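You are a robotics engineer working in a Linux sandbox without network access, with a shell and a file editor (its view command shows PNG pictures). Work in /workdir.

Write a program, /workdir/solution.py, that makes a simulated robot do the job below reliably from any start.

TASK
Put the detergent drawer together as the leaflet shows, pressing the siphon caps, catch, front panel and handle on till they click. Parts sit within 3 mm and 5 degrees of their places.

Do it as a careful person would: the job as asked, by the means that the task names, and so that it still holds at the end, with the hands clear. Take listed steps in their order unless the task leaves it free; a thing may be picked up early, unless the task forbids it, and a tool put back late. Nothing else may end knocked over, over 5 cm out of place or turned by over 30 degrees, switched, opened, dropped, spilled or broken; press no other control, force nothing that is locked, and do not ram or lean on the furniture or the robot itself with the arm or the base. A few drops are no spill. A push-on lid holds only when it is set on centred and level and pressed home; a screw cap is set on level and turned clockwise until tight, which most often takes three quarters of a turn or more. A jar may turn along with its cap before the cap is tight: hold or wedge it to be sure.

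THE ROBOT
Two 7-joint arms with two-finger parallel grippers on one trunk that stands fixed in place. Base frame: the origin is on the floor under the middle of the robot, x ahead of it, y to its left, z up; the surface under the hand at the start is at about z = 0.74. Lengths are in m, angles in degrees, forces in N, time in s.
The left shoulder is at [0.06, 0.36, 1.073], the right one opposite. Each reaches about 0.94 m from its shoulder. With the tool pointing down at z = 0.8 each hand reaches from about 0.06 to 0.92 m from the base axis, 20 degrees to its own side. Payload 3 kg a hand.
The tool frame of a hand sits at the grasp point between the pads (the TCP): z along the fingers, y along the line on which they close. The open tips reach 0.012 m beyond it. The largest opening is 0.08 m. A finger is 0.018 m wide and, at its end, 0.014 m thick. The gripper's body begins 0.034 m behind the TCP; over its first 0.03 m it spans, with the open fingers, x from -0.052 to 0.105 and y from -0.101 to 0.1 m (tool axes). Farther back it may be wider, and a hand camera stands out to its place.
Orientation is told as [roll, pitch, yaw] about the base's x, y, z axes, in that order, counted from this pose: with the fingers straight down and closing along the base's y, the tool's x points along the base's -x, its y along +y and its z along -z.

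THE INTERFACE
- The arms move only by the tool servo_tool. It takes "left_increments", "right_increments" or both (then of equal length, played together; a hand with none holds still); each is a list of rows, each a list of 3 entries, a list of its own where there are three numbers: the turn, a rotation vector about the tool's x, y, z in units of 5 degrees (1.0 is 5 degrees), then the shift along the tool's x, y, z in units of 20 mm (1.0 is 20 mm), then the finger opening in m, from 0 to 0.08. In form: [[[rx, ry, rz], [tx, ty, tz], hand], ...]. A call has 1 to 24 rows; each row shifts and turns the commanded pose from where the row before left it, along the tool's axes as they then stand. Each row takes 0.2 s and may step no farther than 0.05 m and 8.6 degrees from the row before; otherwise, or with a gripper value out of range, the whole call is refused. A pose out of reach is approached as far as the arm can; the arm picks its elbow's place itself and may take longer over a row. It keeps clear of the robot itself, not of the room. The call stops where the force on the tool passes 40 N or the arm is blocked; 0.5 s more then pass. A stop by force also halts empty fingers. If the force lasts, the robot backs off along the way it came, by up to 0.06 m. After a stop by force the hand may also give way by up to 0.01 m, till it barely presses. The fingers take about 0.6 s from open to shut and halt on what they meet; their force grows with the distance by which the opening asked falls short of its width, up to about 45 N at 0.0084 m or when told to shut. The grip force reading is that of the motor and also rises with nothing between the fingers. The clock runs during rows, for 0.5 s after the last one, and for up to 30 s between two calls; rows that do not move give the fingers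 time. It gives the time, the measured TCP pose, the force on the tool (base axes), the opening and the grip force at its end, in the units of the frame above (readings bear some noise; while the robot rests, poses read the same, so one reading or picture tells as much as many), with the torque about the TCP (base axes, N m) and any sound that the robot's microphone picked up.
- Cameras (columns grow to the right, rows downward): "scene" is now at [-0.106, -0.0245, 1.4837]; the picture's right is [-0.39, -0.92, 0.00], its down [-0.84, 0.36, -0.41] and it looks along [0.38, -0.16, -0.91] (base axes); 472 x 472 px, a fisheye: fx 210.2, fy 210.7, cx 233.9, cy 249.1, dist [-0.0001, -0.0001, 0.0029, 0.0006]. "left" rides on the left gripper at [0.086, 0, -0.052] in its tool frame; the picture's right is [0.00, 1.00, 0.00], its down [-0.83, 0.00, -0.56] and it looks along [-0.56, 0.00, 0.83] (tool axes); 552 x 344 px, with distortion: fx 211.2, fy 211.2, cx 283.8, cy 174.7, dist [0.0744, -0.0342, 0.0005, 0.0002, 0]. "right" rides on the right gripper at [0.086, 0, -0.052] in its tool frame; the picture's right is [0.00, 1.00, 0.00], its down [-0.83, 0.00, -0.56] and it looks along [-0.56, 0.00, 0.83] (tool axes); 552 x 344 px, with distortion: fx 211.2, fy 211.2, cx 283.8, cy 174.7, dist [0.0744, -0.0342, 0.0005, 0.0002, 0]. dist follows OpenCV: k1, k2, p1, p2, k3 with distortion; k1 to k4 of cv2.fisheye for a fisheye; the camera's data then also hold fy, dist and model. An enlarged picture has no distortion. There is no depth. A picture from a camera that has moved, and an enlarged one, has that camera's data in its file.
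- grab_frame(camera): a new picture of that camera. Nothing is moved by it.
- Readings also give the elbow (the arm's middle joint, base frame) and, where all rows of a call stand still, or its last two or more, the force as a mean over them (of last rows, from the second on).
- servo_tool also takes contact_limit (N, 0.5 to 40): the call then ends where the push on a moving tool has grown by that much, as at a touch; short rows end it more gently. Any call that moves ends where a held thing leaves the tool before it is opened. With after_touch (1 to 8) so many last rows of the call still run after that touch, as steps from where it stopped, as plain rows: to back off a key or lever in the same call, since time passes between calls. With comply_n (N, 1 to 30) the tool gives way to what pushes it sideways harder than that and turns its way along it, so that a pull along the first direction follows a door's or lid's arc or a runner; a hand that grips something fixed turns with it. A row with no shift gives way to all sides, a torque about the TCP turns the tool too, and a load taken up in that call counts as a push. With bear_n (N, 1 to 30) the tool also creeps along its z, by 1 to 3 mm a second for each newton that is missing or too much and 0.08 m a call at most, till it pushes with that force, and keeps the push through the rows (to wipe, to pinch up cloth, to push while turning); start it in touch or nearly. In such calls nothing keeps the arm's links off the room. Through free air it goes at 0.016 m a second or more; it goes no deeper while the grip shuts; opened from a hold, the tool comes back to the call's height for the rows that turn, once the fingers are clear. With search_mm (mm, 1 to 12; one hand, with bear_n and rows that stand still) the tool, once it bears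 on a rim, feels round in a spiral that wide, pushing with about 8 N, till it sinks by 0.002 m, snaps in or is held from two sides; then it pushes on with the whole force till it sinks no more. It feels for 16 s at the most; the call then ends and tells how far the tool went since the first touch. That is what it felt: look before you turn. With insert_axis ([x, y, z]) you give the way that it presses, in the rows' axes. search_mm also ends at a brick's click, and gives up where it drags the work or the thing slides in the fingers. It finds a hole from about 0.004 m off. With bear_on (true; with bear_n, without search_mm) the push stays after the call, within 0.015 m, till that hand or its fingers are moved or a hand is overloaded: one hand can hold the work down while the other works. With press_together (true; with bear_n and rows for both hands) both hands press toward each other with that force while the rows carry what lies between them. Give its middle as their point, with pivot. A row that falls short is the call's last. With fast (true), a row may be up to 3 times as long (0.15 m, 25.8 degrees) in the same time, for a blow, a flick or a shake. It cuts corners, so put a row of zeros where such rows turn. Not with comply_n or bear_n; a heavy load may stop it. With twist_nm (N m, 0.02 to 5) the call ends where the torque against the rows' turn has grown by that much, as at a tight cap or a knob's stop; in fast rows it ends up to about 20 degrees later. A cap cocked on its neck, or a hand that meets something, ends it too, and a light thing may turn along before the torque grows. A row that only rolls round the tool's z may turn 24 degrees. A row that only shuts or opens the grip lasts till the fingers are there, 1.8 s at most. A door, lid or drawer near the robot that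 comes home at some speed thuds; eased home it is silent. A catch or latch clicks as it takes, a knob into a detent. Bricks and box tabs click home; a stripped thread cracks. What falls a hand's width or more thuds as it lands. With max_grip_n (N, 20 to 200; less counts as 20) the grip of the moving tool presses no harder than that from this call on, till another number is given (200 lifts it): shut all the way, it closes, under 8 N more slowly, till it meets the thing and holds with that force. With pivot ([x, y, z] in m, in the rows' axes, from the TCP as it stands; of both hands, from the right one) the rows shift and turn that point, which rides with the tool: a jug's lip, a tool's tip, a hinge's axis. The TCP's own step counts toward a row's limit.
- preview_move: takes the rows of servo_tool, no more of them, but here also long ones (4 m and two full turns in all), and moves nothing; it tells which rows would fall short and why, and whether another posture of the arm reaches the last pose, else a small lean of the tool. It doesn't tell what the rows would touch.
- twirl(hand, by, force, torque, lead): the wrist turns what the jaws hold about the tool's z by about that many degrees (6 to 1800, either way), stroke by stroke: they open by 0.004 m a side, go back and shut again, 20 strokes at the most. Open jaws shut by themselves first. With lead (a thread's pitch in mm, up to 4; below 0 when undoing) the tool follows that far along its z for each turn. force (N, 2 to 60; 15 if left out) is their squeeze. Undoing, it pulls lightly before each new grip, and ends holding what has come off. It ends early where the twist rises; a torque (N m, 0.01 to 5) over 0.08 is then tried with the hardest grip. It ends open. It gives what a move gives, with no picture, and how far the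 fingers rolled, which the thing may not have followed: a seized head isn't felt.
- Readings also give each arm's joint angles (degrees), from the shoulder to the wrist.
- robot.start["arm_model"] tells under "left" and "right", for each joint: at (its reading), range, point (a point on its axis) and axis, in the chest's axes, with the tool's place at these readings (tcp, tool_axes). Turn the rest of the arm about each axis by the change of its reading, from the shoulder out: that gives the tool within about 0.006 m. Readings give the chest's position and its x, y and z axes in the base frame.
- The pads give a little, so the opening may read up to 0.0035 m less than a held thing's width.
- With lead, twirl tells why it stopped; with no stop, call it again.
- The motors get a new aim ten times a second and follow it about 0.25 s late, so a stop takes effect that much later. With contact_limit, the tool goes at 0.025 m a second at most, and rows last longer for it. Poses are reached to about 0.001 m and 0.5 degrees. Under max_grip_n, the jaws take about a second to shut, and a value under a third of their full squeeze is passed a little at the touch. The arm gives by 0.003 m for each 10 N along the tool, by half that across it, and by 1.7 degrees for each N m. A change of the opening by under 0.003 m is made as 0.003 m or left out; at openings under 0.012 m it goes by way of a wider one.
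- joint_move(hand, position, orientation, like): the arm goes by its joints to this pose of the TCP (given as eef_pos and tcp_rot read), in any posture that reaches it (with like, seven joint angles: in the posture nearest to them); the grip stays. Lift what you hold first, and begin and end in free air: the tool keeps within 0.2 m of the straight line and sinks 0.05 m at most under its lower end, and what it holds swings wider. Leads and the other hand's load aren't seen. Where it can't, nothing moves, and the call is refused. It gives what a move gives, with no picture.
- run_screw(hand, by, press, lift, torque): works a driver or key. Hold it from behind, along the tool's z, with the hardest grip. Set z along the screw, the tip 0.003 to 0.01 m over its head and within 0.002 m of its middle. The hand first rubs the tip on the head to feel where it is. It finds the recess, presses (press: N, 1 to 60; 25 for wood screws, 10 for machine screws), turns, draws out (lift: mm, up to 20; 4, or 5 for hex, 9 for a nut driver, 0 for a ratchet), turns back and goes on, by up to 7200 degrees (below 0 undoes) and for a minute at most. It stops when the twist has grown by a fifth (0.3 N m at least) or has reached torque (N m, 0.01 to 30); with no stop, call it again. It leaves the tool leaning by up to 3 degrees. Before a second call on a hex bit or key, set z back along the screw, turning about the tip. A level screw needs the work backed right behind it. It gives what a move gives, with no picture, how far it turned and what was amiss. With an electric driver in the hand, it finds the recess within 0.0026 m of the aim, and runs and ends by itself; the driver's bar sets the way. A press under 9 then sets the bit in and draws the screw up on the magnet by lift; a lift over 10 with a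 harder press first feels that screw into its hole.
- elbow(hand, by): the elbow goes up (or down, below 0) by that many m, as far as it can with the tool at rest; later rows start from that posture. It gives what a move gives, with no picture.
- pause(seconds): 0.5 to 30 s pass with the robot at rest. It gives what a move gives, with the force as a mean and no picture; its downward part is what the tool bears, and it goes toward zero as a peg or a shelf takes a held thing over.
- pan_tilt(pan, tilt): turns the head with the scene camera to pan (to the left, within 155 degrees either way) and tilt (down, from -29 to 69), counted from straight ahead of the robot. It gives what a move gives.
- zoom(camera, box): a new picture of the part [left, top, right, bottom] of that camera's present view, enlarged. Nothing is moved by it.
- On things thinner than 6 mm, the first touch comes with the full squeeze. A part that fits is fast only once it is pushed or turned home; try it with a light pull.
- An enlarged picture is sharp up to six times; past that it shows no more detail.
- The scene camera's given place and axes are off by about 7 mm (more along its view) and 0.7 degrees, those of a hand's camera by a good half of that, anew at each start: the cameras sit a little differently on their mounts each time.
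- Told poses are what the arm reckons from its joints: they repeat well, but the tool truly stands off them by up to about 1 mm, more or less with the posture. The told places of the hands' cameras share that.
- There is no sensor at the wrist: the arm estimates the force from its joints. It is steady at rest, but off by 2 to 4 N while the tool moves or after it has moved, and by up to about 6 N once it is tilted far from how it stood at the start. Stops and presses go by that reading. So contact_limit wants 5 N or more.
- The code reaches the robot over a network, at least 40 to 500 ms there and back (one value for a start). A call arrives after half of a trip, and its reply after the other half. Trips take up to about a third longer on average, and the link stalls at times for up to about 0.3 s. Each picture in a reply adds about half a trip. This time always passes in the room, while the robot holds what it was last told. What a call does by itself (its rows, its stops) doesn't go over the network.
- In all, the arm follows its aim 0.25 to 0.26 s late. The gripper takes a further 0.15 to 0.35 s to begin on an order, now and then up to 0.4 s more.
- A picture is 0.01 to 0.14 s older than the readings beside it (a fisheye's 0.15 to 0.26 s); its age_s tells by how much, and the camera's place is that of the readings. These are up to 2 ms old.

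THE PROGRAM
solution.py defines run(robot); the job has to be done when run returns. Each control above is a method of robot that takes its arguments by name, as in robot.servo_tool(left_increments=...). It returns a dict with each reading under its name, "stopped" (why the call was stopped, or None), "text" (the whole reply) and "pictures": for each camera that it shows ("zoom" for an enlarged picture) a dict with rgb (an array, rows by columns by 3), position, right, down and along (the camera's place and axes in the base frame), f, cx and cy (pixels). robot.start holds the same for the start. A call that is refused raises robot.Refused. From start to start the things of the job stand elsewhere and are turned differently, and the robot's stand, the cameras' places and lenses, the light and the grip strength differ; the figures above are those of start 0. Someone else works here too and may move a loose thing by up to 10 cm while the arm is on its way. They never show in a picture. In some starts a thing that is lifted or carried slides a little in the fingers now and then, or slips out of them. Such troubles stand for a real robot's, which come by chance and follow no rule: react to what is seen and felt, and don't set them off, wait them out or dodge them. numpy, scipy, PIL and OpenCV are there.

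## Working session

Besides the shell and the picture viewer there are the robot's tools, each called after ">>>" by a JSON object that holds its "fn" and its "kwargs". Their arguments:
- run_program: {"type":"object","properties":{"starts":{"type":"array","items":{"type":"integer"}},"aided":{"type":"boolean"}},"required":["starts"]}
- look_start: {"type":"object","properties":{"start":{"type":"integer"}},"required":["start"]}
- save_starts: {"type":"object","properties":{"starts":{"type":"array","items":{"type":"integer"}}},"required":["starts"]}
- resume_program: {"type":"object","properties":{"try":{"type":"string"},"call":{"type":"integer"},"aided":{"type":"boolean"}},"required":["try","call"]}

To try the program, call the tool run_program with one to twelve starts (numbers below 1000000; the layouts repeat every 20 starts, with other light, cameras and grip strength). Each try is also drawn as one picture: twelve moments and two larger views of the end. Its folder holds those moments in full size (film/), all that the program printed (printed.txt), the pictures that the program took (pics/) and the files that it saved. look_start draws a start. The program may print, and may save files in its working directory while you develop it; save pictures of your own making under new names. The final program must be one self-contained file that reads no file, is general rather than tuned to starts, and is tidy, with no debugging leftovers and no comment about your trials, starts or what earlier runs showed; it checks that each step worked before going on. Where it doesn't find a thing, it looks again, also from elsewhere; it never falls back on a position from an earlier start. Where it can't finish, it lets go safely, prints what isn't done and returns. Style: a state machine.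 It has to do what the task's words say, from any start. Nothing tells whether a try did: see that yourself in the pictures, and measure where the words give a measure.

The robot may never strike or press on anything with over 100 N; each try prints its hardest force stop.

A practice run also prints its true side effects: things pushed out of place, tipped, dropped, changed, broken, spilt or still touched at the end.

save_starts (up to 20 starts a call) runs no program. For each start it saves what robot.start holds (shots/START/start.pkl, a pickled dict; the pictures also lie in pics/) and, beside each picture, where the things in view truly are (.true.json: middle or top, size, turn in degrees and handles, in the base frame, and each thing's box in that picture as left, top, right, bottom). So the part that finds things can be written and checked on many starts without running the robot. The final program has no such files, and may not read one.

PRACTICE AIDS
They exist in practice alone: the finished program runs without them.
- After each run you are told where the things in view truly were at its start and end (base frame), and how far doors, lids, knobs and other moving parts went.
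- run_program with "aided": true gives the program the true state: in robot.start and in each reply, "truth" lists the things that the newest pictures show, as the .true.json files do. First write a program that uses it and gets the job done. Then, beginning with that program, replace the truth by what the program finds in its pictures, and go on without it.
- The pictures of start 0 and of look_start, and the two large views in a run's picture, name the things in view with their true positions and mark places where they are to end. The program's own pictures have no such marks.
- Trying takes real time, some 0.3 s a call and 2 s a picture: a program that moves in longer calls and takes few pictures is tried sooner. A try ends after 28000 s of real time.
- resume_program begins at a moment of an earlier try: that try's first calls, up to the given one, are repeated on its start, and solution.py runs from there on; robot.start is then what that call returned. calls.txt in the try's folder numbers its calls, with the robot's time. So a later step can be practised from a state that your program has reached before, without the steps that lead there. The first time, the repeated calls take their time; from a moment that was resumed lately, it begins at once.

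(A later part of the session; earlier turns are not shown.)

```bash
cd /workdir && cat src/70_job.py
```

```text
# ---------------------------------------------------------------- the job

# Points of view for a survey, for the left hand (mirrored for the right): position, yaw and pitch.
STATIONS = [((0.62, 0.22, 1.08), 0, 25), ((0.70, 0.28, 1.08), -70, 15),
            ((0.58, 0.42, 1.02), 20, 25), ((0.44, 0.2, 1.04), 0, 15),
            ((0.74, 0.4, 1.0), -20, 10), ((0.5, 0.3, 1.14), -45, 20)]
# Sideways offsets (mm) that are tried in turn when a part meets a rim instead of going in.
RETRIES = [(0, 0), (0, 0), (0.9, 0.5), (-0.9, -0.5), (0.9, -0.5), (-0.9, 0.5), (1.8, 0), (-1.8, 0), (0, 1.2), (0, -1.2)]
MOST_VISITS = 14


class Job:
    """The state machine. Each state is a method that returns the next one."""

    def __init__(self, robot):
        self.rig, self.world = Rig(robot), World()
        self.planner = Planner(self.rig, self.world)
        self.move, self.calibrated, self.jams, self.clicks = None, False, 0, 0

    def run(self):
        state, visits = self.survey, collections.Counter()
        while state:
            visits[state, self.step] += 1
            if visits[state, self.step] > MOST_VISITS:
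                state = self.give_up
            try:
                state = state()
            except self.rig.robot.Refused as refusal:
                print("Refused:", refusal)
                state = None if state == self.give_up else self.survey

    @property
    def step(self):
        return next((step for step in self.world.steps if not step.done), None)

    @property
    def moved(self):
        """The step whose part the present move takes; None if it takes the shell."""
        return next((step for step in self.world.steps if step.part is self.move.body), None)

    # ---- shared actions

    def travel(self, arm, goal):
        """Goes to the goal through free air, after sending the other arm away if it is in the way.
        Returns why it was stopped, or None."""
        other = self.rig.other(arm)
        if arm.drift() > 40:
            arm.glide(raised(arm.aim, max(0.0, CRUISE + 0.06 - self.planner.lowest(arm, arm.aim))))
            arm.unfold(arm.aim)
        if goal is not arm.parking and self.planner.crowds(arm, self.planner.route(arm, goal)):
            self.travel(other, other.parking)
        stopped = arm.play(self.planner.route(arm, goal))
        if stopped == "fell short" and self.planner.lowest(arm, arm.pose) > CRUISE - 0.01:
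            arm.unfold(arm.parking)
            stopped = arm.play(self.planner.route(arm, goal))
        if not stopped and arm.drift() > 20:
            self.rig.call("elbow", hand=arm.name, by=0.3)
        return stopped

    def holding(self):
        return self.move.arm.width > max(0.8 * MM, self.move.width - 7 * MM)

    def release(self):
        """Opens the fingers and lifts them clear."""
        arm = self.move.arm
        arm.load = None
        arm.grip(self.move.width + SLACK)
        arm.glide(raised(arm.aim, HOVER), 0.015)

    def observe(self, arm, target, part):
        """An enlarged view of the part from across the holding hand's own view, by the other hand; or none."""
        other, own = self.rig.other(arm), unit((apply(arm.pose, CAMERA_IN_TOOL) - target)[:2])
        points = apply(part.pose, part.shape.points[::max(1, len(part.shape.points) // 40)])
        screens = [arm.hand()] + self.world.leaflet

        def fault(eye):
            hidden = np.any([screen.hides(points, eye) for screen in screens], 0).mean()
            return 3 * (unit((eye - target)[:2]) @ own) ** 2 + 4 * hidden + 3 * np.linalg.norm(eye - target)
        other.opening = OPEN
        post = self.planner.vantage(other, target, (0.3, 0.38, 0.46, 0.56), (18, 26, 36), fault)
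        if post is None or (post is not other.aim and self.travel(other, post)):
            return []
        return [other.look(np.vstack([part.corners(), target + box(*[(-0.05, 0.05)] * 2, (-0.07, 0))]))]

    def measure_in_hand(self, views):
        """Fits the held part to the views, allowing for more and more slip. Returns whether it was seen."""
        arm, part = self.move.arm, self.move.body
        start, found = part.pose, []
        for slip, swing in ((1.5, 2), (5, 12)):
            part.pose = start
            found.append((fit(part, views, slide_in(arm.pose, part, slip, swing), self.world.known()) - 0.01 * slip, part.pose))
        score, part.pose = max(found, key=lambda entry: entry[0])
        return score > 0.2

    # ---- states

    def survey(self):
        """Looks over the table from above, from more and more places till everything is found."""
        views = []
        for position, yaw, pitch in STATIONS:
            for arm in self.rig.arms:
                arm.opening = arm.opening if arm.load else OPEN
                self.travel(arm, tool_pose(np.multiply(position, (1, arm.side, 1)), yaw * arm.side, pitch))
            for arm in self.rig.arms:
                views.append(arm.look())
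                views[-1].hidden_by += [Body(a.load.shape, a.load.pose) for a in self.rig.arms if a.load]
                if len(views) <= 2 and not self.calibrated:
                    views[-1].learn_cast()
            if len(views) in (4, 8, 12) and self.world.find_fixtures(views):
                self.world.settle(views, [] if self.calibrated else [arm.lens for arm in self.rig.arms])
                if not self.calibrated:
                    self.world.take_stock(views)
                    if not self.calibrate(views):
                        return self.survey
                if self.world.take_stock(views):
                    return self.carry if any(arm.load for arm in self.rig.arms) else self.plan
        return self.plan if self.calibrated and self.step.part else self.give_up

    def calibrate(self, views):
        """Adds close views of the shell from different sides and fits the lenses. Returns whether all agree."""
        target, close = self.world.shell.centre(), []
        for arm in self.rig.arms:
            seen = []
            for _ in range(2):
                def fault(eye):
                    likeness_to_seen = max((unit((eye - target)[:2]) @ side for side in seen), default=0)
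                    return 6 * np.linalg.norm(eye - target) + 2 * likeness_to_seen
                post = self.planner.vantage(arm, target, (0.24, 0.3, 0.38), (40, 60), fault, alone=True)
                if post is not None and not self.travel(arm, post):
                    seen.append(unit((apply(post, CAMERA_IN_TOOL) - target)[:2]))
                    close.append(arm.look())
        scores = self.world.settle(views + close, [arm.lens for arm in self.rig.arms])
        self.calibrated = min(scores) > 0.22
        if not self.calibrated:
            for arm in self.rig.arms:
                arm.lens.error = np.zeros(7)
        return self.calibrated

    def plan(self):
        if self.step is None:
            return self.finish
        if self.step.part is None:
            return self.survey
        self.move, self.jams = self.planner.plan(self.step), 0
        return self.approach if self.move else self.survey

    def approach(self):
        """Hovers over the thing and looks whether it is where it was thought to be."""
        arm, body = self.move.arm, self.move.body
        arm.opening = OPEN
        if self.travel(arm, raised(body.pose @ self.move.hold, HOVER)):
            return self.survey
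        before, view = body.pose, arm.look()
        if not (self.world.sight(body, view) if body is self.world.shell else self.world.examine(self.moved, view)):
            return self.survey
        distance, angle = gap(before @ self.move.hold, body.pose @ self.move.hold)
        tool, others = body.pose @ self.move.hold, self.world.obstacles()
        return self.grasp if distance < 0.012 and angle < 14 and has_room(tool, self.move.width, others, MM) else self.plan

    def grasp(self):
        arm, body = self.move.arm, self.move.body
        tool = body.pose @ self.move.hold
        arm.opening = self.move.width + SLACK
        arm.home_in(raised(tool, 0.045))
        if arm.lower(tool, 8, 5 * MM) < 2.5 * MM:
            arm.grip(0)
            if self.holding() and arm.width < self.move.width + 3 * MM:
                return self.slide if body is self.world.shell else self.lift
        self.release()
        return self.approach

    def slide(self):
        """Slides the shell over the table to where the hands can work on it."""
        arm, shell = self.move.arm, self.world.shell
        hold, start = inv(shell.pose) @ arm.aim, shell.pose
        yaw, way = heading(inv(start) @ self.move.goal), (self.move.goal - start)[:3, 3]
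        count = int(max(np.linalg.norm(way) / 0.008, abs(yaw) / 3)) + 1
        arm.play([shift(*way * s) @ start @ turn("z", yaw * s) @ hold for s in np.arange(1, count + 1) / count])
        there = arm.pose @ inv(hold)
        shell.pose = on_table(*there[:2, 3], heading(there))
        self.release()
        return self.plan if self.world.sight(shell, arm.look()) else self.survey

    def lift(self):
        arm, part = self.move.arm, self.move.body
        part.ride(arm)
        part.local = shift(y=-apply(part.local, self.move.hold[:3, 3])[1]) @ part.local
        arm.load = part
        arm.glide(raised(arm.aim, 0.04), 0.008)
        return self.carry if self.holding() else self.dropped

    def carry(self):
        """Brings the part to just above its goal."""
        arm, part = self.move.arm, self.move.body
        goal = self.world.shell.pose @ self.move.rest if self.move.goal is None else self.move.goal
        floor = max(body.corners()[:, 2].max() for body in self.world.drawer()) + 9 * MM
        rise = max(0.035, floor - goal[2, 3]) if self.move.goal is None else 0.035
        stopped = self.travel(arm, raised(goal, rise) @ inv(part.local))
        if not self.holding():
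            return self.dropped
        return self.survey if stopped else self.align if self.move.goal is None else self.set_down

    def set_down(self):
        """Puts the part on the table, to be taken again in another way."""
        arm, part = self.move.arm, self.move.body
        self.measure_in_hand([arm.look(part.corners())])
        arm.home_in(raised(self.move.goal, 0.025) @ inv(part.local))
        arm.lower(raised(self.move.goal, -1.5 * MM) @ inv(part.local), 6)
        if not self.holding():
            return self.dropped
        part.ride(None)
        part.pose = self.move.rest
        self.release()
        return self.plan

    def align(self):
        """Measures the shell and the held part together, with both hands' cameras."""
        arm, part, world = self.move.arm, self.move.body, self.world
        whole, bodies = arm.look(), world.known() + [part]
        if not world.sight(world.shell, whole, [part]):
            return self.survey
        seated = Body(part.shape, world.shell.pose @ self.move.rest)
        views = [arm.look(np.vstack([part.corners(), seated.corners()]))]
        for view in self.observe(arm, part.centre(), part):
            if pin(view, world.shell, spread(1.5, 1.5, 0.2, 0.3), bodies) > 0.22:
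                views.append(view)
        if not self.holding():
            return self.dropped
        if not self.measure_in_hand(views):
            return self.align
        whole.play = views[0].play = 0.2
        adjust({world.shell: spread(1, 0.4, 0.05, 0.5), part: slide_in(arm.pose, part, 1, 1)}, [whole] + views, bodies)
        return self.insert

    def seated_tool(self):
        return self.world.shell.pose @ self.move.rest @ inv(self.move.body.local)

    def insert(self):
        """Lowers the part into its guides, and lifts it again if it meets a rim."""
        arm, kind, shell = self.move.arm, self.step.kind, self.world.shell
        offset = shell.pose[:3, :2] @ RETRIES[self.jams % len(RETRIES)] * MM
        goal, self.clicks = shift(*offset) @ self.seated_tool(), self.rig.clicks
        arm.home_in(raised(goal, arm.aim[2, 3] - goal[2, 3]))
        depth = kind.early * MM if kind.early else -2.5 * MM
        height = arm.lower(raised(goal, depth), 8) + depth
        if not self.holding():
            return self.dropped
        if height < max(kind.bite, 2.5) * MM:
            return self.press if kind.bite and not kind.early else self.let_go
        self.jams += 1
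        arm.glide(raised(arm.aim, kind.entry * MM + 8 * MM - height), 0.008)
        return self.carry

    def press_down(self, arm):
        """Presses harder and harder till a click is heard."""
        for limit in (20, 31):
            if self.rig.clicks == self.clicks:
                arm.lower(raised(arm.aim, -0.016), limit, 1.5 * MM)

    def press(self):
        self.press_down(self.move.arm)
        return self.let_go

    def let_go(self):
        part = self.move.body
        part.carrier, part.local = self.world.shell, self.move.rest
        self.release()
        return self.push if self.step.kind.bite and self.rig.clicks == self.clicks else self.check

    def check(self):
        """Looks whether the part sits in its place."""
        arm, part, world = self.move.arm, self.move.body, self.world
        arm.grip(OPEN)
        view = arm.look()
        if not world.sight(world.shell, view):
            return self.survey
        seen = Body(part.shape, part.pose)
        score = fit(seen, [view], spread(0.7, 0.7, 0.7, 1), world.known(but=[part]))
        distance, angle = gap(seen.pose, part.pose)
        self.step.done = score > 0.25 and distance < 3 * MM and angle < 4
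        return self.plan if self.step.done else self.push

    def push(self):
        """Presses the part home with the shut fingertips, and feels whether it stands as high as it should."""
        arm, part, kind = self.move.arm, self.move.body, self.step.kind
        goal = self.world.shell.pose @ self.move.rest @ self.move.hold
        goal[:3, 3] = apply(part.pose, np.array(kind.crown) * MM) - goal[:3, 2] * TIP
        arm.opening = 0.0
        self.travel(arm, raised(goal, 0.05))
        arm.home_in(raised(goal, 0.05))
        arm.lower(raised(goal, -6 * MM), 8)
        if kind.bite and arm.pose[2, 3] > goal[2, 3] - 3 * MM:
            self.press_down(arm)
        felt = abs(arm.pose[2, 3] - goal[2, 3]) < 3 * MM
        arm.glide(raised(arm.aim, HOVER), 0.015)
        self.step.done = felt
        return self.plan if felt else self.dropped

    def dropped(self):
        """The part is no longer where it should be, so it has to be found again."""
        self.moved.part, self.move.arm.load = None, None
        return self.survey

    def withdraw(self):
        for arm in self.rig.arms:
            arm.opening = OPEN
            self.travel(arm, arm.parking)

    def finish(self):
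        self.withdraw()
        print("The drawer is put together.")

    def give_up(self):
        """Puts down what a hand holds, withdraws and tells what is not done."""
        print("Not done:", ", ".join(step.name for step in self.world.steps if not step.done))
        self.withdraw()


def run(robot):
    Job(robot).run()
```

```bash
cd /workdir && cat src/00_head.py src/10_geometry.py src/20_parts.py src/25_kinds.py
```

```text
"""Assembles the detergent drawer with two arms, guided by the hand cameras.

Every part is modelled as a union of convex pieces. Parts are found by colour and outline, and
measured by fitting the model's edges to enlarged pictures; the same fit calibrates the cameras.
A state machine then takes the leaflet's steps in order and checks each before going on.
Lengths are in m (models in mm), angles in degrees unless a name says otherwise.
"""
import collections
import contextlib
import functools
import itertools
import re
from dataclasses import dataclass, field, replace

import cv2
import numpy as np
from scipy.linalg import block_diag
from scipy.spatial import ConvexHull
from scipy.spatial.transform import Rotation

MM = 0.001
HANDS = ("left", "right")
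TABLE = 0.74


# ---------------------------------------------------------------- poses and shapes

def shift(x=0.0, y=0.0, z=0.0):
    pose = np.eye(4)
    pose[:3, 3] = x, y, z
    return pose


def turn(axis, degrees):
    pose = np.eye(4)
    i, j = {"x": (1, 2), "y": (2, 0), "z": (0, 1)}[axis]
    cos, sin = np.cos(np.radians(degrees)), np.sin(np.radians(degrees))
    pose[i, i], pose[i, j], pose[j, i], pose[j, j] = cos, -sin, sin, cos
    return pose


def twist(step):
    """The pose made by a shift (m) and a rotation vector (radians)."""
    pose = shift(*step[:3])
    pose[:3, :3] = cv2.Rodrigues(np.array(step[3:6], float))[0]
    return pose


def untwist(pose):
    return np.r_[pose[:3, 3], Rotation.from_matrix(pose[:3, :3]).as_rotvec()]


def inv(pose):
    back = np.eye(4)
    back[:3, :3] = pose[:3, :3].T
    back[:3, 3] = -pose[:3, :3].T @ pose[:3, 3]
    return back


def apply(pose, points):
    return np.asarray(points) @ pose[:3, :3].T + pose[:3, 3]


def gap(a, b):
    """Distance and angle between two poses."""
    cos = (np.trace(a[:3, :3].T @ b[:3, :3]) - 1) / 2
    return np.linalg.norm(a[:3, 3] - b[:3, 3]), np.degrees(np.arccos(np.clip(cos, -1, 1)))


def heading(pose):
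    return np.degrees(np.arctan2(pose[1, 0], pose[0, 0]))


def raised(pose, by):
    return shift(z=by) @ pose


def lean_of(pose):
    """The angle between a pose's z axis and the vertical, whichever way it points."""
    return np.degrees(np.arccos(min(1.0, abs(pose[2, 2]))))


def on_table(x, y, yaw):
    return shift(x, y, TABLE) @ turn("z", yaw)


def unit(vectors):
    return vectors / (np.linalg.norm(vectors, axis=-1, keepdims=True) + 1e-12)


def box(x, y, z):
    return np.array(list(itertools.product(x, y, z)), float)


def prism(outline, axis, ends):
    """An outline in the two other axes, drawn out along the given one."""
    return np.array([np.insert(np.array(p, float), "xyz".index(axis), e) for p in outline for e in ends])


def mirrored(half):
    return list(half) + [(-a, b) for a, b in half]


def round_piece(rings, x=0.0, y=0.0, sides=20):
    """An upright body of revolution through the given (radius, height) rings."""
    angles = np.arange(sides) * 2 * np.pi / sides
    return np.array([(x + r * np.cos(a), y + r * np.sin(a), z) for r, z in rings for a in angles])


def both(piece, axis):
    """A piece and its mirror image."""
    return [piece, piece * np.where(np.arange(3) == "xyz".index(axis), -1, 1)]


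class Shape:
    """A union of convex pieces (corners in mm), with sample points along its outer edges."""

    def __init__(self, pieces, colour=None, step=2.0, unsure=()):
        self.colour = colour
        self.pieces = [np.asarray(p) * MM for p in list(pieces) + list(unsure)]
        hulls = [ConvexHull(p) for p in self.pieces]
        planes = [np.unique(h.equations.round(7), axis=0) for h in hulls]
        self.planes = np.vstack(planes)
        self.first = np.cumsum([0] + [len(p) for p in planes[:-1]])
        self.corners = np.vstack(self.pieces)
        self.low, self.high = self.corners.min(0), self.corners.max(0)
        self.middle = (self.low + self.high) / 2
        self.radius = np.linalg.norm(self.corners - self.middle, axis=1).max()
        self.step = step * MM
        edges = np.vstack([self._edge_samples(h) for h in hulls[:len(pieces)]])
        self.outline = edges[:, :3]
        point, _, one, two = np.split(edges, 4, axis=1)
        outer = np.ones(len(edges), bool)
        for a, b in ((one, two), (two, one)):
            inward = unit(a * (a * b).sum(1, keepdims=True) - b)
            outer &= self.distance(point + (a + inward) * 0.1 * MM) > 0
            outer &= self.distance(point + (0.1 * b - 0.05 * a) * MM) > 0
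        self.points, self.tangents, self.one, self.two = np.split(edges[outer], 4, axis=1)
        self.sharp = (self.one * self.two).sum(1) < 0.6

    def _edge_samples(self, hull):
        rows = []
        for i, (corners, neighbours) in enumerate(zip(hull.simplices, hull.neighbors)):
            for k, j in enumerate(neighbours):
                one, two = hull.equations[i, :3], hull.equations[j, :3]
                if j > i and one @ two < 0.9995:
                    a, b = hull.points[np.delete(corners, k)]
                    count = max(1, round(np.linalg.norm(b - a) / self.step))
                    rows += [np.r_[a + (b - a) * (n + 0.5) / count, unit(b - a), one, two] for n in range(count)]
        return np.array(rows)

    def distance(self, points):
        """A lower bound of each point's distance from the shape; below zero inside it."""
        heights = points @ self.planes[:, :3].T + self.planes[:, 3]
        return np.maximum.reduceat(heights, self.first, axis=1).min(1)

    def hides(self, points, eye, margin=-0.15 * MM):
        """Whether the shape, grown by the margin, lies between the eye and each point."""
        hidden = np.zeros(len(points), bool)
        rays = unit(points - eye)
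        toward = self.middle - eye
        near = np.linalg.norm(toward - rays * (rays @ toward)[:, None], axis=1) < self.radius + 2 * abs(margin)
        if near.any():
            planes = self.planes.astype(np.float32)
            here = points[near].astype(np.float32) @ planes[:, :3].T + (planes[:, 3] - np.float32(margin))
            slope = (planes[:, :3] @ eye + planes[:, 3] - margin).astype(np.float32) - here
            slope[np.abs(slope) < 1e-9] = 1e-9
            crossing = -here / slope
            enter = np.maximum.reduceat(np.where(slope < 0, crossing, 0), self.first, axis=1)
            leave = np.minimum.reduceat(np.where(slope > 0, crossing, 1), self.first, axis=1)
            hidden[near] = (np.maximum(enter, 0) < np.minimum(leave, 1)).any(1)
        return hidden


# ---------------------------------------------------------------- the parts

# Colours as (log red/green, log blue/green), counted from white.
WHITE, MAT, WOOD = (0.0, 0.0), (-0.23, -0.15), (0.22, -0.32)
BLUE, TEAL, PURPLE = (-0.6, 0.38), (-0.8, 0.0), (0.22, 0.47)
COLOURS = (WHITE, MAT, WOOD, BLUE, TEAL, PURPLE)


def slot_ribs(depth_axis, depth, low, high, at=0.0):
    """Two upright ribs with a flared 4 mm slot between them."""
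    half = [(2, low), (5, low), (5, high), (4, high), (2, high - 5)]
    return [prism([(at + side * a, z) for a, z in half], depth_axis, depth) for side in (-1, 1)]


def grip_tab(base, low, high):
    return mirrored([(base, low), (base - 2.3, high - 4), (base - 3.7, high - 1.2), (base - 6.8, high)])


def shell_shape():
    pieces = [box((-77, 77), (-107, 107), (0, 4))]
    pieces += both(box((77, 80), (-105, 105), (0, 50)), "x") + both(box((-75, 75), (107, 110), (0, 50)), "y")
    corner = prism([(75, 107), (77, 105), (80, 105), (79.5, 107.3), (77.3, 109.5), (75, 110)], "z", (0, 50))
    pieces += [p for c in both(corner, "x") for p in both(c, "y")]
    pieces += both(box((80, 83.4), (-90, 107), (30, 34)), "x")
    for side in (-1, 1):
        pieces += slot_ribs("y", (side * 101, side * 107), 4, 48, at=12)
        pieces += slot_ribs("x", (side * 71, side * 77), 4, 48)
        pieces.append(box((side * 50 - 2, side * 50 + 2), (-114, -110), (4, 42)))
        head = mirrored([(7, 4), (7, 38), (4, 44)])
        pieces.append(prism([(side * 50 + a, z) for a, z in head], "y", (-116.6, -113.8)))
        pieces.append(box((side * 16.2 - 36.1, side * 16.2 - 33.9), (103, 107), (20, 48)))
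    for y in (70, -55):
        pieces += [round_piece([(8.5, 4), (8.5, 6)], 45, y, 12), round_piece([(5, 6), (5, 27), (3.5, 31)], 45, y, 12)]
    return Shape(pieces, WHITE, 3.0)


def plate_pieces(half, tab):
    body = mirrored([(half - 3, 0), (half, 4), (half, 43.5), (half - 1.5, 45)])
    return [prism(body, "y", (-1.5, 1.5)), prism(grip_tab(tab, 45, 62), "y", (-1.5, 1.5))]


def panel_shape():
    pieces = [prism(mirrored([(91, 0), (93.8, 1.2), (95, 4), (95, 53)]), "y", (-3.5, 3.5))]
    pieces += both(prism([(39.5, 53), (95, 53), (95, 72), (93.8, 74.8), (91, 76), (39.5, 76)], "y", (-3.5, 3.5)), "x")
    for channel in ((39.3, 47.4), (52.6, 60.7)):
        pieces += both(box(channel, (3.5, 10.6), (0, 42)), "x")
    pieces += both(box((39.3, 60.7), (3.5, 10.6), (42, 45.5)), "x")
    return Shape(pieces, WHITE, 3.0)


def insert_shape():
    top = mirrored([(19, -52), (31, -40), (31, 40), (19, 52)])
    pieces = [prism(top, "z", (39, 42)), prism(grip_tab(19.5, 42, 60), "x", (-2, 2))]
    return Shape(pieces + both(box((26.8, 30), (-32, 32), (0, 39)), "x"), PURPLE)


def handle_shape():
    pieces = [box((-46, 46), (12, 14.5), (0, 28)), box((-46, 46), (1.5, 4), (0, 28)), box((-39, 39), (4, 12), (5, 28))]
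    pieces += [box((-33, 33), (-14.5, -10.5), (18, 26))] + both(box((37, 41), (-6.5, 1.5), (18, 26)), "x")
    for bend in ([(33, -14.5), (36, -13.9), (38.7, -12.2), (35.8, -9.3), (33, -10.5)],
                 [(38.7, -12.2), (40.4, -9.5), (41, -6.5), (37, -6.5), (35.8, -9.3)]):
        pieces += both(prism(bend, "z", (18, 26)), "x")
    return Shape(pieces, WHITE)


def catch_shape():
    leg = prism([(3.6, 0), (8, 0), (8, 17), (2, 17), (2, 3.5)], "x", (-14, 14))
    ridge = prism([(-4, 27), (4, 27), (0, 31)], "x", (-8, 8))
    return Shape(both(leg, "y") + [box((-14, 14), (-8, 8), (17, 27)), ridge], TEAL, 1.2)


def holder_shape():
    jaws = []
    for x, y, half, inner, high in ((-58, -55, 24, 2, 24), (57.5, -55, 23, 2, 24), (0, 0, 75, 2, 24), (0, 55, 83, 4, 34)):
        for a, b in itertools.product((-1, 1), repeat=2):
            jaws.append(box((x + a * half - 6, x + a * half + 6), (y + b * inner, y + b * (inner + 5)), (10, high)))
    return Shape([box((-115, 115), (-80, 80), (0, 10))], WOOD, 4.0, unsure=jaws)


SHAPES = {
    "shell": shell_shape(),
    "holder": holder_shape(),
    "leaflet": Shape([prism([(0, 0), (130, 265), (193, 0)], "y", (-210, 210))], WHITE, 8.0),
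    "long divider": Shape(plate_pieces(106.5, 21) + slot_ribs("y", (-6.5, 6.5), 0, 44), WHITE, 3.0),
    "short divider": Shape(plate_pieces(31, 17), WHITE),
    "flap": Shape(plate_pieces(43, 21.5), BLUE),
    "cap": Shape([round_piece([(8, 0), (8, 29)], sides=28), round_piece([(10.5, 29), (10.5, 33)], sides=28)], BLUE, 1.5),
    "insert": insert_shape(),
    "catch": catch_shape(),
    "panel": panel_shape(),
    "handle": handle_shape(),
}


class Body:
    """A shape at a pose. It may ride on a carrier (a body or an arm), whose moves it then follows."""

    def __init__(self, shape, local, carrier=None):
        self.shape, self.local, self.carrier = shape, local, carrier

    @property
    def pose(self):
        return self.local if self.carrier is None else self.carrier.pose @ self.local

    @pose.setter
    def pose(self, pose):
        self.local = pose if self.carrier is None else inv(self.carrier.pose) @ pose

    def ride(self, carrier):
        pose, self.carrier = self.pose, carrier
        self.pose = pose

    def centre(self):
        return apply(self.pose, self.shape.middle)

    def corners(self):
        return apply(self.pose, self.shape.corners)

    def hides(self, points, eye, margin=-0.15 * MM):
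        back = inv(self.pose)
        return self.shape.hides(apply(back, points), apply(back, eye), margin)

    def distance(self, points):
        return self.shape.distance(apply(inv(self.pose), points))


@dataclass(eq=False)
class Kind:
    """What is known of one kind of part. Lengths are in mm."""
    shape: Shape
    grips: list                 # (middle of the pads, yaw of the fingers, width); the first is the one for seating
    turns: tuple = (0, 180)     # yaws that leave it looking the same
    rests: list = ()            # the attitudes it rests in on the table, each with the yaws to try
    stand: np.ndarray = None    # its place in the holder
    entry: float = 0.0          # how far above its seat it first meets the drawer
    bite: float = 0.0           # for a part that clicks: below this height it is in its guides
    early: float = 0.0          # how far above its seat the fingers have to let go
    crown: tuple = ()           # where fingertips can press it home


def rests(*attitudes):
    return [(turn(axis, degrees), np.arange(0, span, 15)) for axis, degrees, span in attitudes]


def plate_kind(name, stand, entry):
    return Kind(SHAPES[name], [((0, 0, 56.5), 0, 3)], stand=stand, entry=entry, crown=(0, 0, 62))


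SHELL = Kind(SHAPES["shell"], turns=(0,),
             grips=[((x, y, 45), 90, 3) for x in (-78.5, 78.5) for y in (-80, -35, 35, 80)]
             + [((x, y, 45), 0, 3) for x, y in ((-22, -108.5), (-6, 108.5), (50, 108.5))])
KINDS = {
    "long divider": plate_kind("long divider", shift(0, 0, 0.01), 46),
    "flap": plate_kind("flap", shift(-0.058, -0.055, 0.01), 62),
    "short divider": plate_kind("short divider", shift(0.0575, -0.055, 0.01), 62),
    "cap": Kind(SHAPES["cap"], [((0, 0, 29.5), 90, 21)], tuple(range(0, 360, 30)),
                rests(("x", 0, 1), ("x", 85, 360), ("x", 180, 1)), entry=24, bite=17, crown=(0, 0, 33)),
    "insert": Kind(SHAPES["insert"], [((0, 0, 57.5), 90, 4), ((0, 0, 57.5), 0, 38)],
                   rests=rests(("x", 0, 180), ("y", 88.5, 360)), entry=46, crown=(0, 0, 60)),
    "catch": Kind(SHAPES["catch"], [((0, 0, 23.5), 0, 16), ((0, 0, 22), 90, 28)],
                  rests=rests(("x", 0, 180), ("x", 90, 360), ("y", 90, 360)), entry=17, bite=12, crown=(0, 0, 31)),
    "panel": Kind(SHAPES["panel"], [((0, 0, 49.5), 0, 7)], (0,), stand=shift(0, 0.055, 0.01),
                  entry=48, bite=34, early=11, crown=(0, 0, 53)),
    "handle": Kind(SHAPES["handle"], [((0, 0, 21.5), 0, 29)], (0,), rests(("x", 0, 360), ("x", -90, 360), ("x", 180, 360)),
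                   entry=28, bite=20, crown=(0, 8, 28)),
}

# The leaflet's steps, each with the part's seat in the frame of the shell, whose front is toward -y.
LEAFLET = [
    ("long divider", shift(0.012, 0, 0.004) @ turn("z", 90)),
    ("flap", shift(-0.03325, 0, 0.004)),
    ("short divider", shift(0.04525, 0, 0.004)),
    ("cap", shift(0.045, 0.07, 0.007)),
    ("cap", shift(0.045, -0.055, 0.007)),
    ("insert", shift(0.04525, -0.05425, 0.004)),
    ("catch", shift(-0.035, 0.1085, 0.033)),
    ("panel", shift(0, -0.12125, 0.002)),
    ("handle", shift(0, -0.12925, 0.05)),
]
```

```bash
cd /workdir && cat src/30_views.py src/35_finding.py
```

```text
# ---------------------------------------------------------------- pictures and edge fitting

@dataclass(eq=False)
class Lens:
    """What has been learnt about one camera: its mount's error, focal error and colour cast."""
    error: np.ndarray = field(default_factory=lambda: np.zeros(7))
    cast: np.ndarray = field(default_factory=lambda: np.zeros(2))


LENS_SPREAD = np.array([4 * MM] * 3 + [0.007] * 3 + [0.002])
WOBBLE = np.array([0.4 * MM] * 3 + [0.001] * 3)


def likeness(chroma, colour):
    """From 0 to 1: how well each chroma value fits a colour, which shade makes paler."""
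    colour = np.array(colour, np.float32)
    size = float(colour @ colour)
    share = np.clip(chroma @ colour / size, 0.7, 1.8)[..., None] if size > 0.1 else 1.0
    spread = 0.11 + 0.09 * size ** 0.5
    return np.exp(-0.5 * ((chroma - share * colour) ** 2).sum(-1) / spread ** 2)


class View:
    """One picture of a hand camera, with what is needed to project into it."""

    def __init__(self, picture, lens, hidden_by=()):
        self.lens, self.hidden_by, self.wobble, self.play = lens, list(hidden_by), np.zeros(6), 1.0
        self.rgb = np.asarray(picture["rgb"])
        self.size = np.array(self.rgb.shape[1::-1])
        self.told = shift(*picture["position"])
        axes = np.array([picture["right"], picture["down"], picture["along"]], float).T
        self.told[:3, :3] = Rotation.from_matrix(axes).as_matrix()
        self.f, self.middle = float(picture["f"]), np.array([picture["cx"], picture["cy"]], float)
        self.bend = tuple(picture.get("dist", (0.0, 0.0))[:2])
        self.smooth = cv2.GaussianBlur(self.rgb.astype(np.float32), (0, 0), 0.8) + 8

    def pose(self):
        return self.told @ twist(self.lens.error[:6]) @ twist(self.wobble)

    def chroma(self, colours):
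        return np.log(colours[..., ::2] / colours[..., 1:2]) - self.lens.cast.astype(np.float32)

    def project(self, points):
        """Pixels and depths of points in the base frame."""
        local = apply(inv(self.pose()), points)
        flat = local[..., :2] / np.maximum(local[..., 2:], 1e-3)
        square = np.minimum((flat ** 2).sum(-1, keepdims=True), 2.2)
        flat = flat * (1 + self.bend[0] * square + self.bend[1] * square ** 2)
        return flat * self.f * (1 + self.lens.error[6]) + self.middle, local[..., 2]

    def inside(self, pixels, margin=0):
        return ((pixels >= margin) & (pixels <= self.size - 1 - margin)).all(-1)

    def sample(self, pixels, image=None):
        pixels = pixels.astype(np.float32)
        image = self.smooth if image is None else image
        return cv2.remap(image, pixels[..., 0], pixels[..., 1], cv2.INTER_LINEAR, borderMode=cv2.BORDER_REPLICATE)

    def learn_cast(self):
        """Takes the lens's colour cast from the mat."""
        for _ in range(2):
            chroma = self.chroma(self.smooth)
            mat = chroma[(chroma[..., 0] < -0.12) & (chroma[..., 1] < 0)]
            if len(mat) > 2000:
                self.lens.cast = self.lens.cast + np.median(mat, axis=0) - MAT

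    def shares(self):
        """For each colour, how surely each pixel has that one rather than another."""
        chroma = self.chroma(self.smooth)
        fits = np.array([likeness(chroma, colour) ** 2 for colour in COLOURS])
        return dict(zip(COLOURS, (fits / (fits.sum(0) + 0.003)).astype(np.float32)))

    def covered(self, bodies, margin):
        """The pixels that show these bodies, grown by the margin, or a hand."""
        mask = np.zeros(self.rgb.shape[:2], np.uint8)
        for body in list(bodies) + self.hidden_by:
            for piece in body.shape.pieces:
                first, second = np.triu_indices(min(len(piece), 8))
                pixels, depth = self.project(apply(body.pose, np.vstack([piece, (piece[first] + piece[second]) / 2])))
                if (depth > 0.01).mean() > 0.7:
                    hull = cv2.convexHull(np.round(pixels[depth > 0.01].clip(-3000, 3000)).astype(np.int32))
                    grown = (1.5 * MM if body in self.hidden_by else margin) * self.f / np.median(depth[depth > 0.01])
                    cv2.fillConvexPoly(mask, hull, 1)
                    cv2.polylines(mask, [hull], True, 1, int(np.clip(2 * grown, 1, 80)))
        return mask


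class Trace:
    """A body's visible edge points in one view, each with the picture's edges found across it."""
    PEAKS = 4

    def __init__(self, view, body, others, reach, most=400):
        self.view, self.body = view, body
        shape, eye = body.shape, view.pose()[:3, 3]
        toward = unit(apply(inv(body.pose), eye) - shape.points)
        facing = np.stack([(shape.one * toward).sum(1), (shape.two * toward).sum(1)], 1)
        rim = (facing > 0).sum(1) == 1
        world = apply(body.pose, shape.points)
        pixels, depth = view.project(world)
        keep = (rim | (shape.sharp & (facing > 0).all(1))) & view.inside(pixels, 4) & (depth > 0.02)
        keep = np.flatnonzero(keep & (np.abs((shape.tangents * toward).sum(1)) < 0.95))
        thinning = max(1.0, len(keep) / (2 * most))
        keep = keep[np.arange(0, len(keep) - 0.5, thinning).astype(int)]
        keep = keep[~body.hides(world[keep], eye)]
        for other in others:
            if other is not body:
                keep = keep[~other.hides(world[keep], eye)]
        for other in view.hidden_by:
            keep = keep[~other.hides(world[keep], eye, 1.5 * MM)]
        self.count, self.index = len(keep), keep
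        self.world, self.pixels, self.rim = world[keep], pixels[keep], rim[keep]
        self.scale = view.f / depth[keep]
        self.length = shape.step * thinning
        if self.count:
            self._search(facing[keep], reach)

    def _search(self, facing, reach):
        view, shape, axes = self.view, self.body.shape, self.body.pose[:3, :3]
        one, two = shape.one[self.index] @ axes.T, shape.two[self.index] @ axes.T
        first = np.where(self.rim, facing[:, 0] > 0, one[:, 2] > two[:, 2])[:, None]
        main, other = np.where(first, one, two), np.where(first, two, one)
        along = view.project(self.world + shape.tangents[self.index] @ axes.T * MM)[0] - self.pixels
        outward = unit(other - main * (main * other).sum(1, keepdims=True))
        normal = unit(along[:, ::-1] * (1, -1))
        side = ((view.project(self.world + outward * MM)[0] - self.pixels) * normal).sum(1, keepdims=True)
        self.normal = np.where(side < 0, -normal, normal)

        span = int(np.clip(reach * np.median(self.scale), 3, 90)) + 4
        across = np.arange(-span, span + 1.0)
        line = self.pixels[:, None] + self.normal[:, None] * across[:, None]
        stride = along * np.where(shape.sharp[self.index], 0.4, 0.2)[:, None] * shape.step / MM
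        colours = np.mean([view.sample(line + k * stride[:, None]) for k in (-1, -0.5, 0, 0.5, 1)], 0)
        slope = colours[:, 2:] - colours[:, :-2]
        steep = np.linalg.norm(slope, axis=2)
        before, here, after = steep[:, 1:-3], steep[:, 2:-2], steep[:, 3:-1]
        peak = (here > before) & (here >= after) & view.inside(line[:, 3:-3], 2)
        offset = across[3:-3] + 0.5 * (after - before) / np.maximum(2 * here - before - after, 1e-6)

        own = likeness(view.chroma(colours), shape.colour)
        darker = np.log(colours[:, 1:-5].sum(2) / colours[:, 5:-1].sum(2))
        lit = (main[:, 2] > 0.7) & (~self.rim | (shape.colour == WHITE))
        contrast = np.where(lit[:, None], np.maximum(darker, -0.15 * darker), 0.8 * np.abs(darker))
        contrast = contrast + self.rim[:, None] * 0.4 * np.maximum(own[:, :-6] - own[:, 6:], 0)
        fitting = np.maximum(own[:, :-6], own[:, 1:-5])
        strength = peak * np.minimum(1, 0.1 + 2 * fitting) * contrast ** 2 / (contrast ** 2 + 0.08 ** 2)
        strength *= 0.5 + 0.5 * contrast / (contrast + 0.25)
        best = np.argsort(-strength, axis=1)[:, :self.PEAKS + span // 12]
        self.strength = np.take_along_axis(strength, best, 1)
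        self.offset = np.where(self.strength > 0, np.take_along_axis(offset, best, 1), 1e3)
        self.noise = np.hypot(0.5, 0.3 * MM * self.scale)

    def gradients(self):
        """Pixels that each edge moves for a step of the body (base axes) and of the lens."""
        camera = self.view.pose()
        local = apply(inv(camera), self.world)
        radial = (self.normal * local[:, :2]).sum(1)
        pull = np.c_[self.normal, -radial / local[:, 2]] * self.scale[:, None]
        force = pull @ camera[:3, :3].T
        by_body = np.c_[force, np.cross(self.world - self.body.centre(), force)]
        return by_body, np.c_[-pull, -np.cross(local, pull), radial * self.scale]

    def matches(self, moved=0.0, slack=0.0):
        """The weight and offset of the best edge near each point, after it has moved by so many pixels."""
        width = np.hypot(self.noise * 1.3, slack * self.scale)[:, None]
        rest = self.offset - np.asarray(moved)[..., None]
        weight = self.strength * np.exp(-0.5 * (rest / width) ** 2)
        total = weight.sum(-1) + 1e-9
        return weight.max(-1), (weight * rest).sum(-1) / total

    def trust(self):
        return min(1.0, self.length / 0.012) / self.noise ** 2


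def nudged(body, step):
    """The body's pose after a shift and a turn about its centre, both in base axes."""
    about = shift(*body.centre())
    return about @ twist(step) @ inv(about) @ body.pose


def offset_from(body, pose):
    """The step that leads from the given pose to the body's."""
    about = shift(*apply(pose, body.shape.middle))
    return untwist(inv(about) @ body.pose @ inv(pose) @ about)


def spread(across, up, tilt, yaw):
    """How far a pose may be off, as a matrix: sideways and upward in mm, tilted and turned in degrees."""
    return np.diag(np.r_[np.array([across, across, up]) * MM, np.radians([tilt, tilt, yaw])])


def slide_in(tool, body, slip, swing):
    """How far a body may be off in the fingers: it slips (mm) and swings (degrees) between the pads."""
    axes, lever = tool[:3, :3], body.centre() - tool[:3, 3]
    turns = axes * np.radians([0.7, swing, 0.7])
    return np.block([[axes * np.array([slip, 0.6, slip]) * MM, np.cross(turns.T, lever).T], [np.zeros((3, 3)), turns]])


def traces_of(body, views, others, reach):
    return [t for t in (Trace(v, body, others, reach) for v in views) if t.count >= 5]


def edge_score(body, views, others=()):
    """The share of the body's visible edges that the pictures show, and their length."""
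    traces = traces_of(body, views, others, 1.5 * MM)
    length = sum(t.count * t.length for t in traces)
    return sum(t.matches()[0].sum() * t.length for t in traces) / max(length, 1e-6), length


def fit(body, views, doubt, others=(), tries=60):
    """Moves the body to where its edges suit the views best, within the doubt. Returns the edge score."""
    start, sizes = body.pose.copy(), np.linalg.norm(doubt, axis=1)
    reach = 2 * (sizes[:3].max() + sizes[3:].max() * body.shape.radius * 0.7)
    random = np.random.default_rng(0)
    coarse = np.geomspace(max(reach / 5, 0.4 * MM), 0.3 * MM, 9)
    for count, slacks in ((tries, coarse), (1, (0.6 * MM, 0.3 * MM, 0, 0)), (1, (0, 0))):
        traces = traces_of(body, views, others, reach if count > 1 else 2.5 * MM)
        if not traces:
            return 0.0
        slopes = [t.gradients()[0] @ doubt for t in traces]
        done = np.linalg.solve(doubt, offset_from(body, start))
        steps = random.normal(size=(count, 6)) * (np.arange(count) > 0)[:, None]
        for slack in slacks:
            normal, target, gain = np.tile(np.eye(6), (count, 1, 1)), -(done + steps), 0.0
            for trace, slope in zip(traces, slopes):
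                weight, rest = trace.matches(steps @ slope.T, slack)
                gain = gain + weight.sum(1) * trace.length / 0.012
                weight = weight * trace.trust()
                normal += (weight @ (slope[:, :, None] * slope[:, None]).reshape(-1, 36)).reshape(-1, 6, 6)
                target += (weight * rest) @ slope
            steps = steps + np.linalg.solve(normal, target[..., None])[..., 0]
        best = np.argmax(gain - 0.05 * ((done + steps) ** 2).sum(1))
        body.pose = nudged(body, doubt @ steps[best])
    return edge_score(body, views, others)[0]


def pin(view, body, doubt, others=()):
    """Moves the view, not the body, till the body's edges suit it. Returns the edge score."""
    seen = Body(body.shape, body.pose.copy())
    score = fit(seen, [view], doubt, [other for other in others if other is not body])
    view.wobble = untwist(inv(view.told @ twist(view.lens.error[:6])) @ body.pose @ inv(seen.pose) @ view.pose())
    return score


def adjust(doubts, views, others=(), lenses=(), slacks=(0.6 * MM, 0.3 * MM, 0)):
    """Fits the bodies and the given lenses together. Each view may stand off its told place a little."""
    bodies, lenses = list(doubts), list(lenses)
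    starts = [b.pose.copy() for b in bodies]
    others = bodies + [other for other in others if other not in bodies]
    scales = block_diag(*doubts.values(), *[np.diag(LENS_SPREAD)] * len(lenses), *[np.diag(WOBBLE * v.play) for v in views])
    at_lens = 6 * len(bodies)
    at_view = at_lens + 7 * len(lenses)
    for slack in slacks:
        done = [offset_from(b, s) for b, s in zip(bodies, starts)] + [k.error for k in lenses] + [v.wobble for v in views]
        done = np.linalg.solve(scales, np.concatenate(done))
        traces, slopes = [], []
        for i, body in enumerate(bodies):
            for trace in traces_of(body, views, others, 2.5 * slack + 2 * MM):
                by_body, by_lens = trace.gradients()
                k = at_view + 6 * views.index(trace.view)
                slope = np.zeros((trace.count, len(scales)))
                slope[:, 6 * i:6 * i + 6], slope[:, k:k + 6] = by_body, by_lens[:, :6]
                if trace.view.lens in lenses:
                    j = at_lens + 7 * lenses.index(trace.view.lens)
                    slope[:, j:j + 7] = by_lens
                traces.append(trace)
                slopes.append(slope @ scales)
        step = np.zeros(len(scales))
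        for _ in range(5):
            normal, target = np.eye(len(scales)), -(done + step)
            for trace, slope in zip(traces, slopes):
                weight, rest = trace.matches(slope @ step, slack)
                normal += slope.T @ (slope * (weight * trace.trust())[:, None])
                target += slope.T @ (weight * trace.trust() * rest)
            step += np.linalg.solve(normal, target)
        step = scales @ step
        for body, pose in [(body, nudged(body, step[6 * i:6 * i + 6])) for i, body in enumerate(bodies)]:
            body.pose = pose
        for i, lens in enumerate(lenses):
            lens.error = lens.error + step[at_lens + 7 * i:at_lens + 7 * i + 7]
        for i, view in enumerate(views):
            view.wobble = view.wobble + step[at_view + 6 * i:at_view + 6 * i + 6]


# ---------------------------------------------------------------- finding things

class Chart:
    """Views laid flat on a patch of the table, less what the known bodies and the hands hide."""

    def __init__(self, views, known=(), middle=(0.72, 0.0), half=(0.46, 0.8), cell=4 * MM, margin=6 * MM):
        self.views, self.cell = views, cell
        axes = [m + cell * np.arange(-round(h / cell), round(h / cell) + 1) for m, h in zip(middle, half)]
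        self.grid = np.stack(np.meshgrid(*axes, indexing="ij"), -1)
        self.masks = [view.covered(known, margin) for view in views]

    def layers(self, colour, height=0.0):
        """For each view, how surely each cell shows the colour at this height; NaN where it is not seen."""
        points = np.dstack([self.grid, np.full(self.grid.shape[:2], TABLE + height)])
        layers = []
        for view, mask in zip(self.views, self.masks):
            pixels, depth = view.project(points)
            seen = view.inside(pixels) & (depth > 0.02) & (view.sample(pixels, mask) == 0)
            layers.append(np.where(seen, view.sample(pixels, view.shares[colour]), np.nan))
        return np.array(layers)

    def somewhere(self, colour, heights=(0.0,), unseen=0.0):
        return np.nan_to_num(np.fmax.reduce(np.vstack([self.layers(colour, h) for h in heights])), nan=unseen)

    def everywhere(self, colour, heights=(0.0,), unseen=0.0):
        return np.nan_to_num(np.fmin.reduce(np.vstack([self.layers(colour, h) for h in heights])), nan=unseen)

    def cells(self, points):
        return (np.asarray(points)[..., :2] - self.grid[0, 0]) / self.cell

    def lookup(self, image, points):
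        index = np.round(self.cells(points)).astype(int).clip(0, np.array(image.shape) - 1)
        return image[index[..., 0], index[..., 1]]

    def best_place(self, patterns, yaws, reach):
        """Where patterns (a map, and a region as a test of x and y) fit best. Returns the pose and the mean fit."""
        steps = self.cell * np.arange(-round(reach / self.cell), round(reach / self.cell) + 1)
        offsets = np.dstack(np.meshgrid(steps, steps, indexing="ij"))
        best = None, -1.0
        for yaw in yaws:
            x, y = np.moveaxis(offsets @ turn("z", yaw)[:2, :2], 2, 0)
            score = sum(cv2.filter2D(image, -1, (region(x, y) / region(x, y).sum()).astype(np.float32),
                                     borderType=cv2.BORDER_CONSTANT) for image, region in patterns) / len(patterns)
            if score.max() > best[1]:
                best = on_table(*self.grid[np.unravel_index(score.argmax(), score.shape)], yaw), score.max()
        return best

    def shadow(self, body, view):
        """The cells that the body hides in this view."""
        eye, image = view.pose()[:3, 3], np.zeros(self.grid.shape[:2], np.float32)
        for piece in body.shape.pieces:
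            rays = apply(body.pose, piece) - eye
            cells = self.cells(eye + rays * (TABLE - eye[2]) / np.minimum(rays[:, 2:], -0.01))
            middle = cells.mean(0)
            cells = cells - 0.4 * unit(cells - middle)
            cv2.fillConvexPoly(image, cv2.convexHull(np.round(cells[:, ::-1] * 8).astype(np.int32)), 1.0, shift=3)
        return image


def band(half_x, half_y, inner, outer):
    """The region between two margins around a rectangle."""
    def region(x, y):
        beyond = np.maximum(np.abs(x) - half_x, np.abs(y) - half_y)
        return (beyond > inner) & (beyond < outer)
    return region


def find_leaflet(views):
    """The standing leaflet, by its lower edge."""
    chart = Chart(views)
    edge = band(1.0, 0.21, 0.004, 0.025)
    patterns = [(chart.everywhere(WHITE, unseen=0.5), lambda x, y: (x > 0.004) & (x < 0.03) & (np.abs(y) < 0.206)),
                (chart.somewhere(MAT, unseen=0.5), lambda x, y: (x < -0.004) & (x > -0.02) & (np.abs(y) < 0.23)),
                (chart.somewhere(MAT, unseen=0.5), lambda x, y: (x > 0) & (x < 0.08) & edge(x, y))]
    pose, score = chart.best_place(patterns, np.arange(-40, 41, 2), 0.26)
    return Body(SHAPES["leaflet"], pose) if score > 0.7 else None


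def find_box(name, views, known):
    """The shell or the holder, by its footprint; which end is the front is left open."""
    chart = Chart(views, known)
    if name == "shell":
        half, heights = (0.08, 0.11), (0.0, 0.05)
        inside = 1 - np.maximum(chart.somewhere(MAT, heights, 0.5), chart.somewhere(WOOD, heights))
    else:
        half, heights = (0.115, 0.08), (0.005,)
        inside = chart.somewhere(WOOD, heights, 0.4)
    patterns = [(inside, band(*half, -0.03, -0.002)), (chart.somewhere(MAT, heights, 0.5), band(*half, 0.002, 0.016))]
    pose, score = chart.best_place(patterns, np.arange(0, 180, 3), 0.17)
    return Body(SHAPES[name], pose) if score > 0.72 else None


class Table:
    """Where the table top is, and what stands on it besides the known bodies."""

    def __init__(self, views, known):
        self.chart = chart = Chart(views, known, margin=0.012)
        mat = chart.somewhere(MAT, unseen=-1.0)
        sure = cv2.morphologyEx((mat > 0.7).astype(np.uint8), cv2.MORPH_OPEN, np.ones((7, 7), np.uint8))
        top = cv2.fillConvexPoly(np.zeros_like(sure), cv2.convexHull(cv2.findNonZero(sure)), 1)
        self.to_edge = cv2.distanceTransform(np.pad(top, 1), cv2.DIST_L2, 5)[1:-1, 1:-1] * chart.cell
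        strange = ((mat >= 0) & (mat < 0.3) & (self.to_edge > 0.012)).astype(np.uint8)
        count, labels = cv2.connectedComponents(cv2.morphologyEx(strange, cv2.MORPH_OPEN, np.ones((8, 8), np.uint8)))
        self.clutter = []
        for label in range(1, count):
            outline = cv2.convexHull(chart.grid[labels == label].astype(np.float32))[:, 0]
            middle = outline.mean(0)
            shape = Shape([prism((outline - middle) / MM, "z", (0, 105))], step=8.0)
            self.clutter.append(Body(shape, on_table(*middle, 0)))

    def inland(self, points):
        """How far each point lies from the table's edge."""
        return self.chart.lookup(self.to_edge, points)


def resting(shape, rest, x, y, yaw):
    """The pose of a shape that rests on the table in the given attitude, with its middle over x, y."""
    pose = turn("z", yaw) @ rest
    middle = apply(pose, shape.middle)
    return shift(x - middle[0], y - middle[1], TABLE - apply(pose, shape.corners)[:, 2].min()) @ pose


def match_outline(kind, views, known, seed):
    """The resting poses near the seed whose outlines cover the most of the part's colour, best first."""
    shape = kind.shape
    chart = Chart(views, known, seed, [2.4 * shape.radius] * 2, shape.radius / 20, 3 * MM)
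    layers = chart.layers(shape.colour)
    used = np.argsort(np.isnan(layers[:, 30:-30, 30:-30]).mean((1, 2)))[:3]
    evidence = np.pad(np.nan_to_num(2 * layers - 1, nan=-0.1), ((0, 0), (14, 14), (14, 14))).astype(np.float32)
    found = []
    for rest, yaws in kind.rests:
        for yaw in yaws:
            body = Body(shape, resting(shape, rest, *seed, yaw))
            shadows = {i: chart.shadow(body, views[i]) for i in used}
            score = sum(cv2.matchTemplate(evidence[i], shadows[i], cv2.TM_CCORR) for i in used)
            step = (np.array(np.unravel_index(score.argmax(), score.shape)) - 14) * chart.cell
            area = sum((shadows[i] * ~np.isnan(layers[i])).sum() for i in used) + 0.3 * shadows[used[0]].sum()
            found.append((score.max(), score.max() / max(area, 1), Body(shape, shift(*step) @ body.pose)))
    return sorted(found, key=lambda entry: -entry[0])


def spot(kind, views, known, table=None, near=None):
    """The likeliest resting poses of a part of this kind, apart from the known bodies; none if it is not seen."""
    chart = Chart(views, known) if near is None else Chart(views, known, near[:2], (0.16, 0.16))
    layers = chart.layers(kind.shape.colour, 0.012)
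    mean = np.nansum(layers, 0) / np.maximum((~np.isnan(layers)).sum(0), 1)
    if table is not None:
        mean = mean * (table.inland(chart.grid) > 0.008)
    size = 2 * round(0.35 * kind.shape.radius / chart.cell) + 1
    mean = cv2.GaussianBlur(mean.astype(np.float32), (2 * size + 1, 2 * size + 1), size / 2)
    peaks = np.argwhere((mean > 0.15) & (mean == cv2.dilate(mean, np.ones((2 * size + 1,) * 2, np.uint8))))
    best = []
    for peak in sorted(peaks, key=lambda p: -mean[tuple(p)])[:6]:
        found = match_outline(kind, views, known, chart.grid[tuple(peak)])
        if found[0][1] > 0.2 and (not best or found[0][1] > best[0][1]):
            best = found
    return best
```

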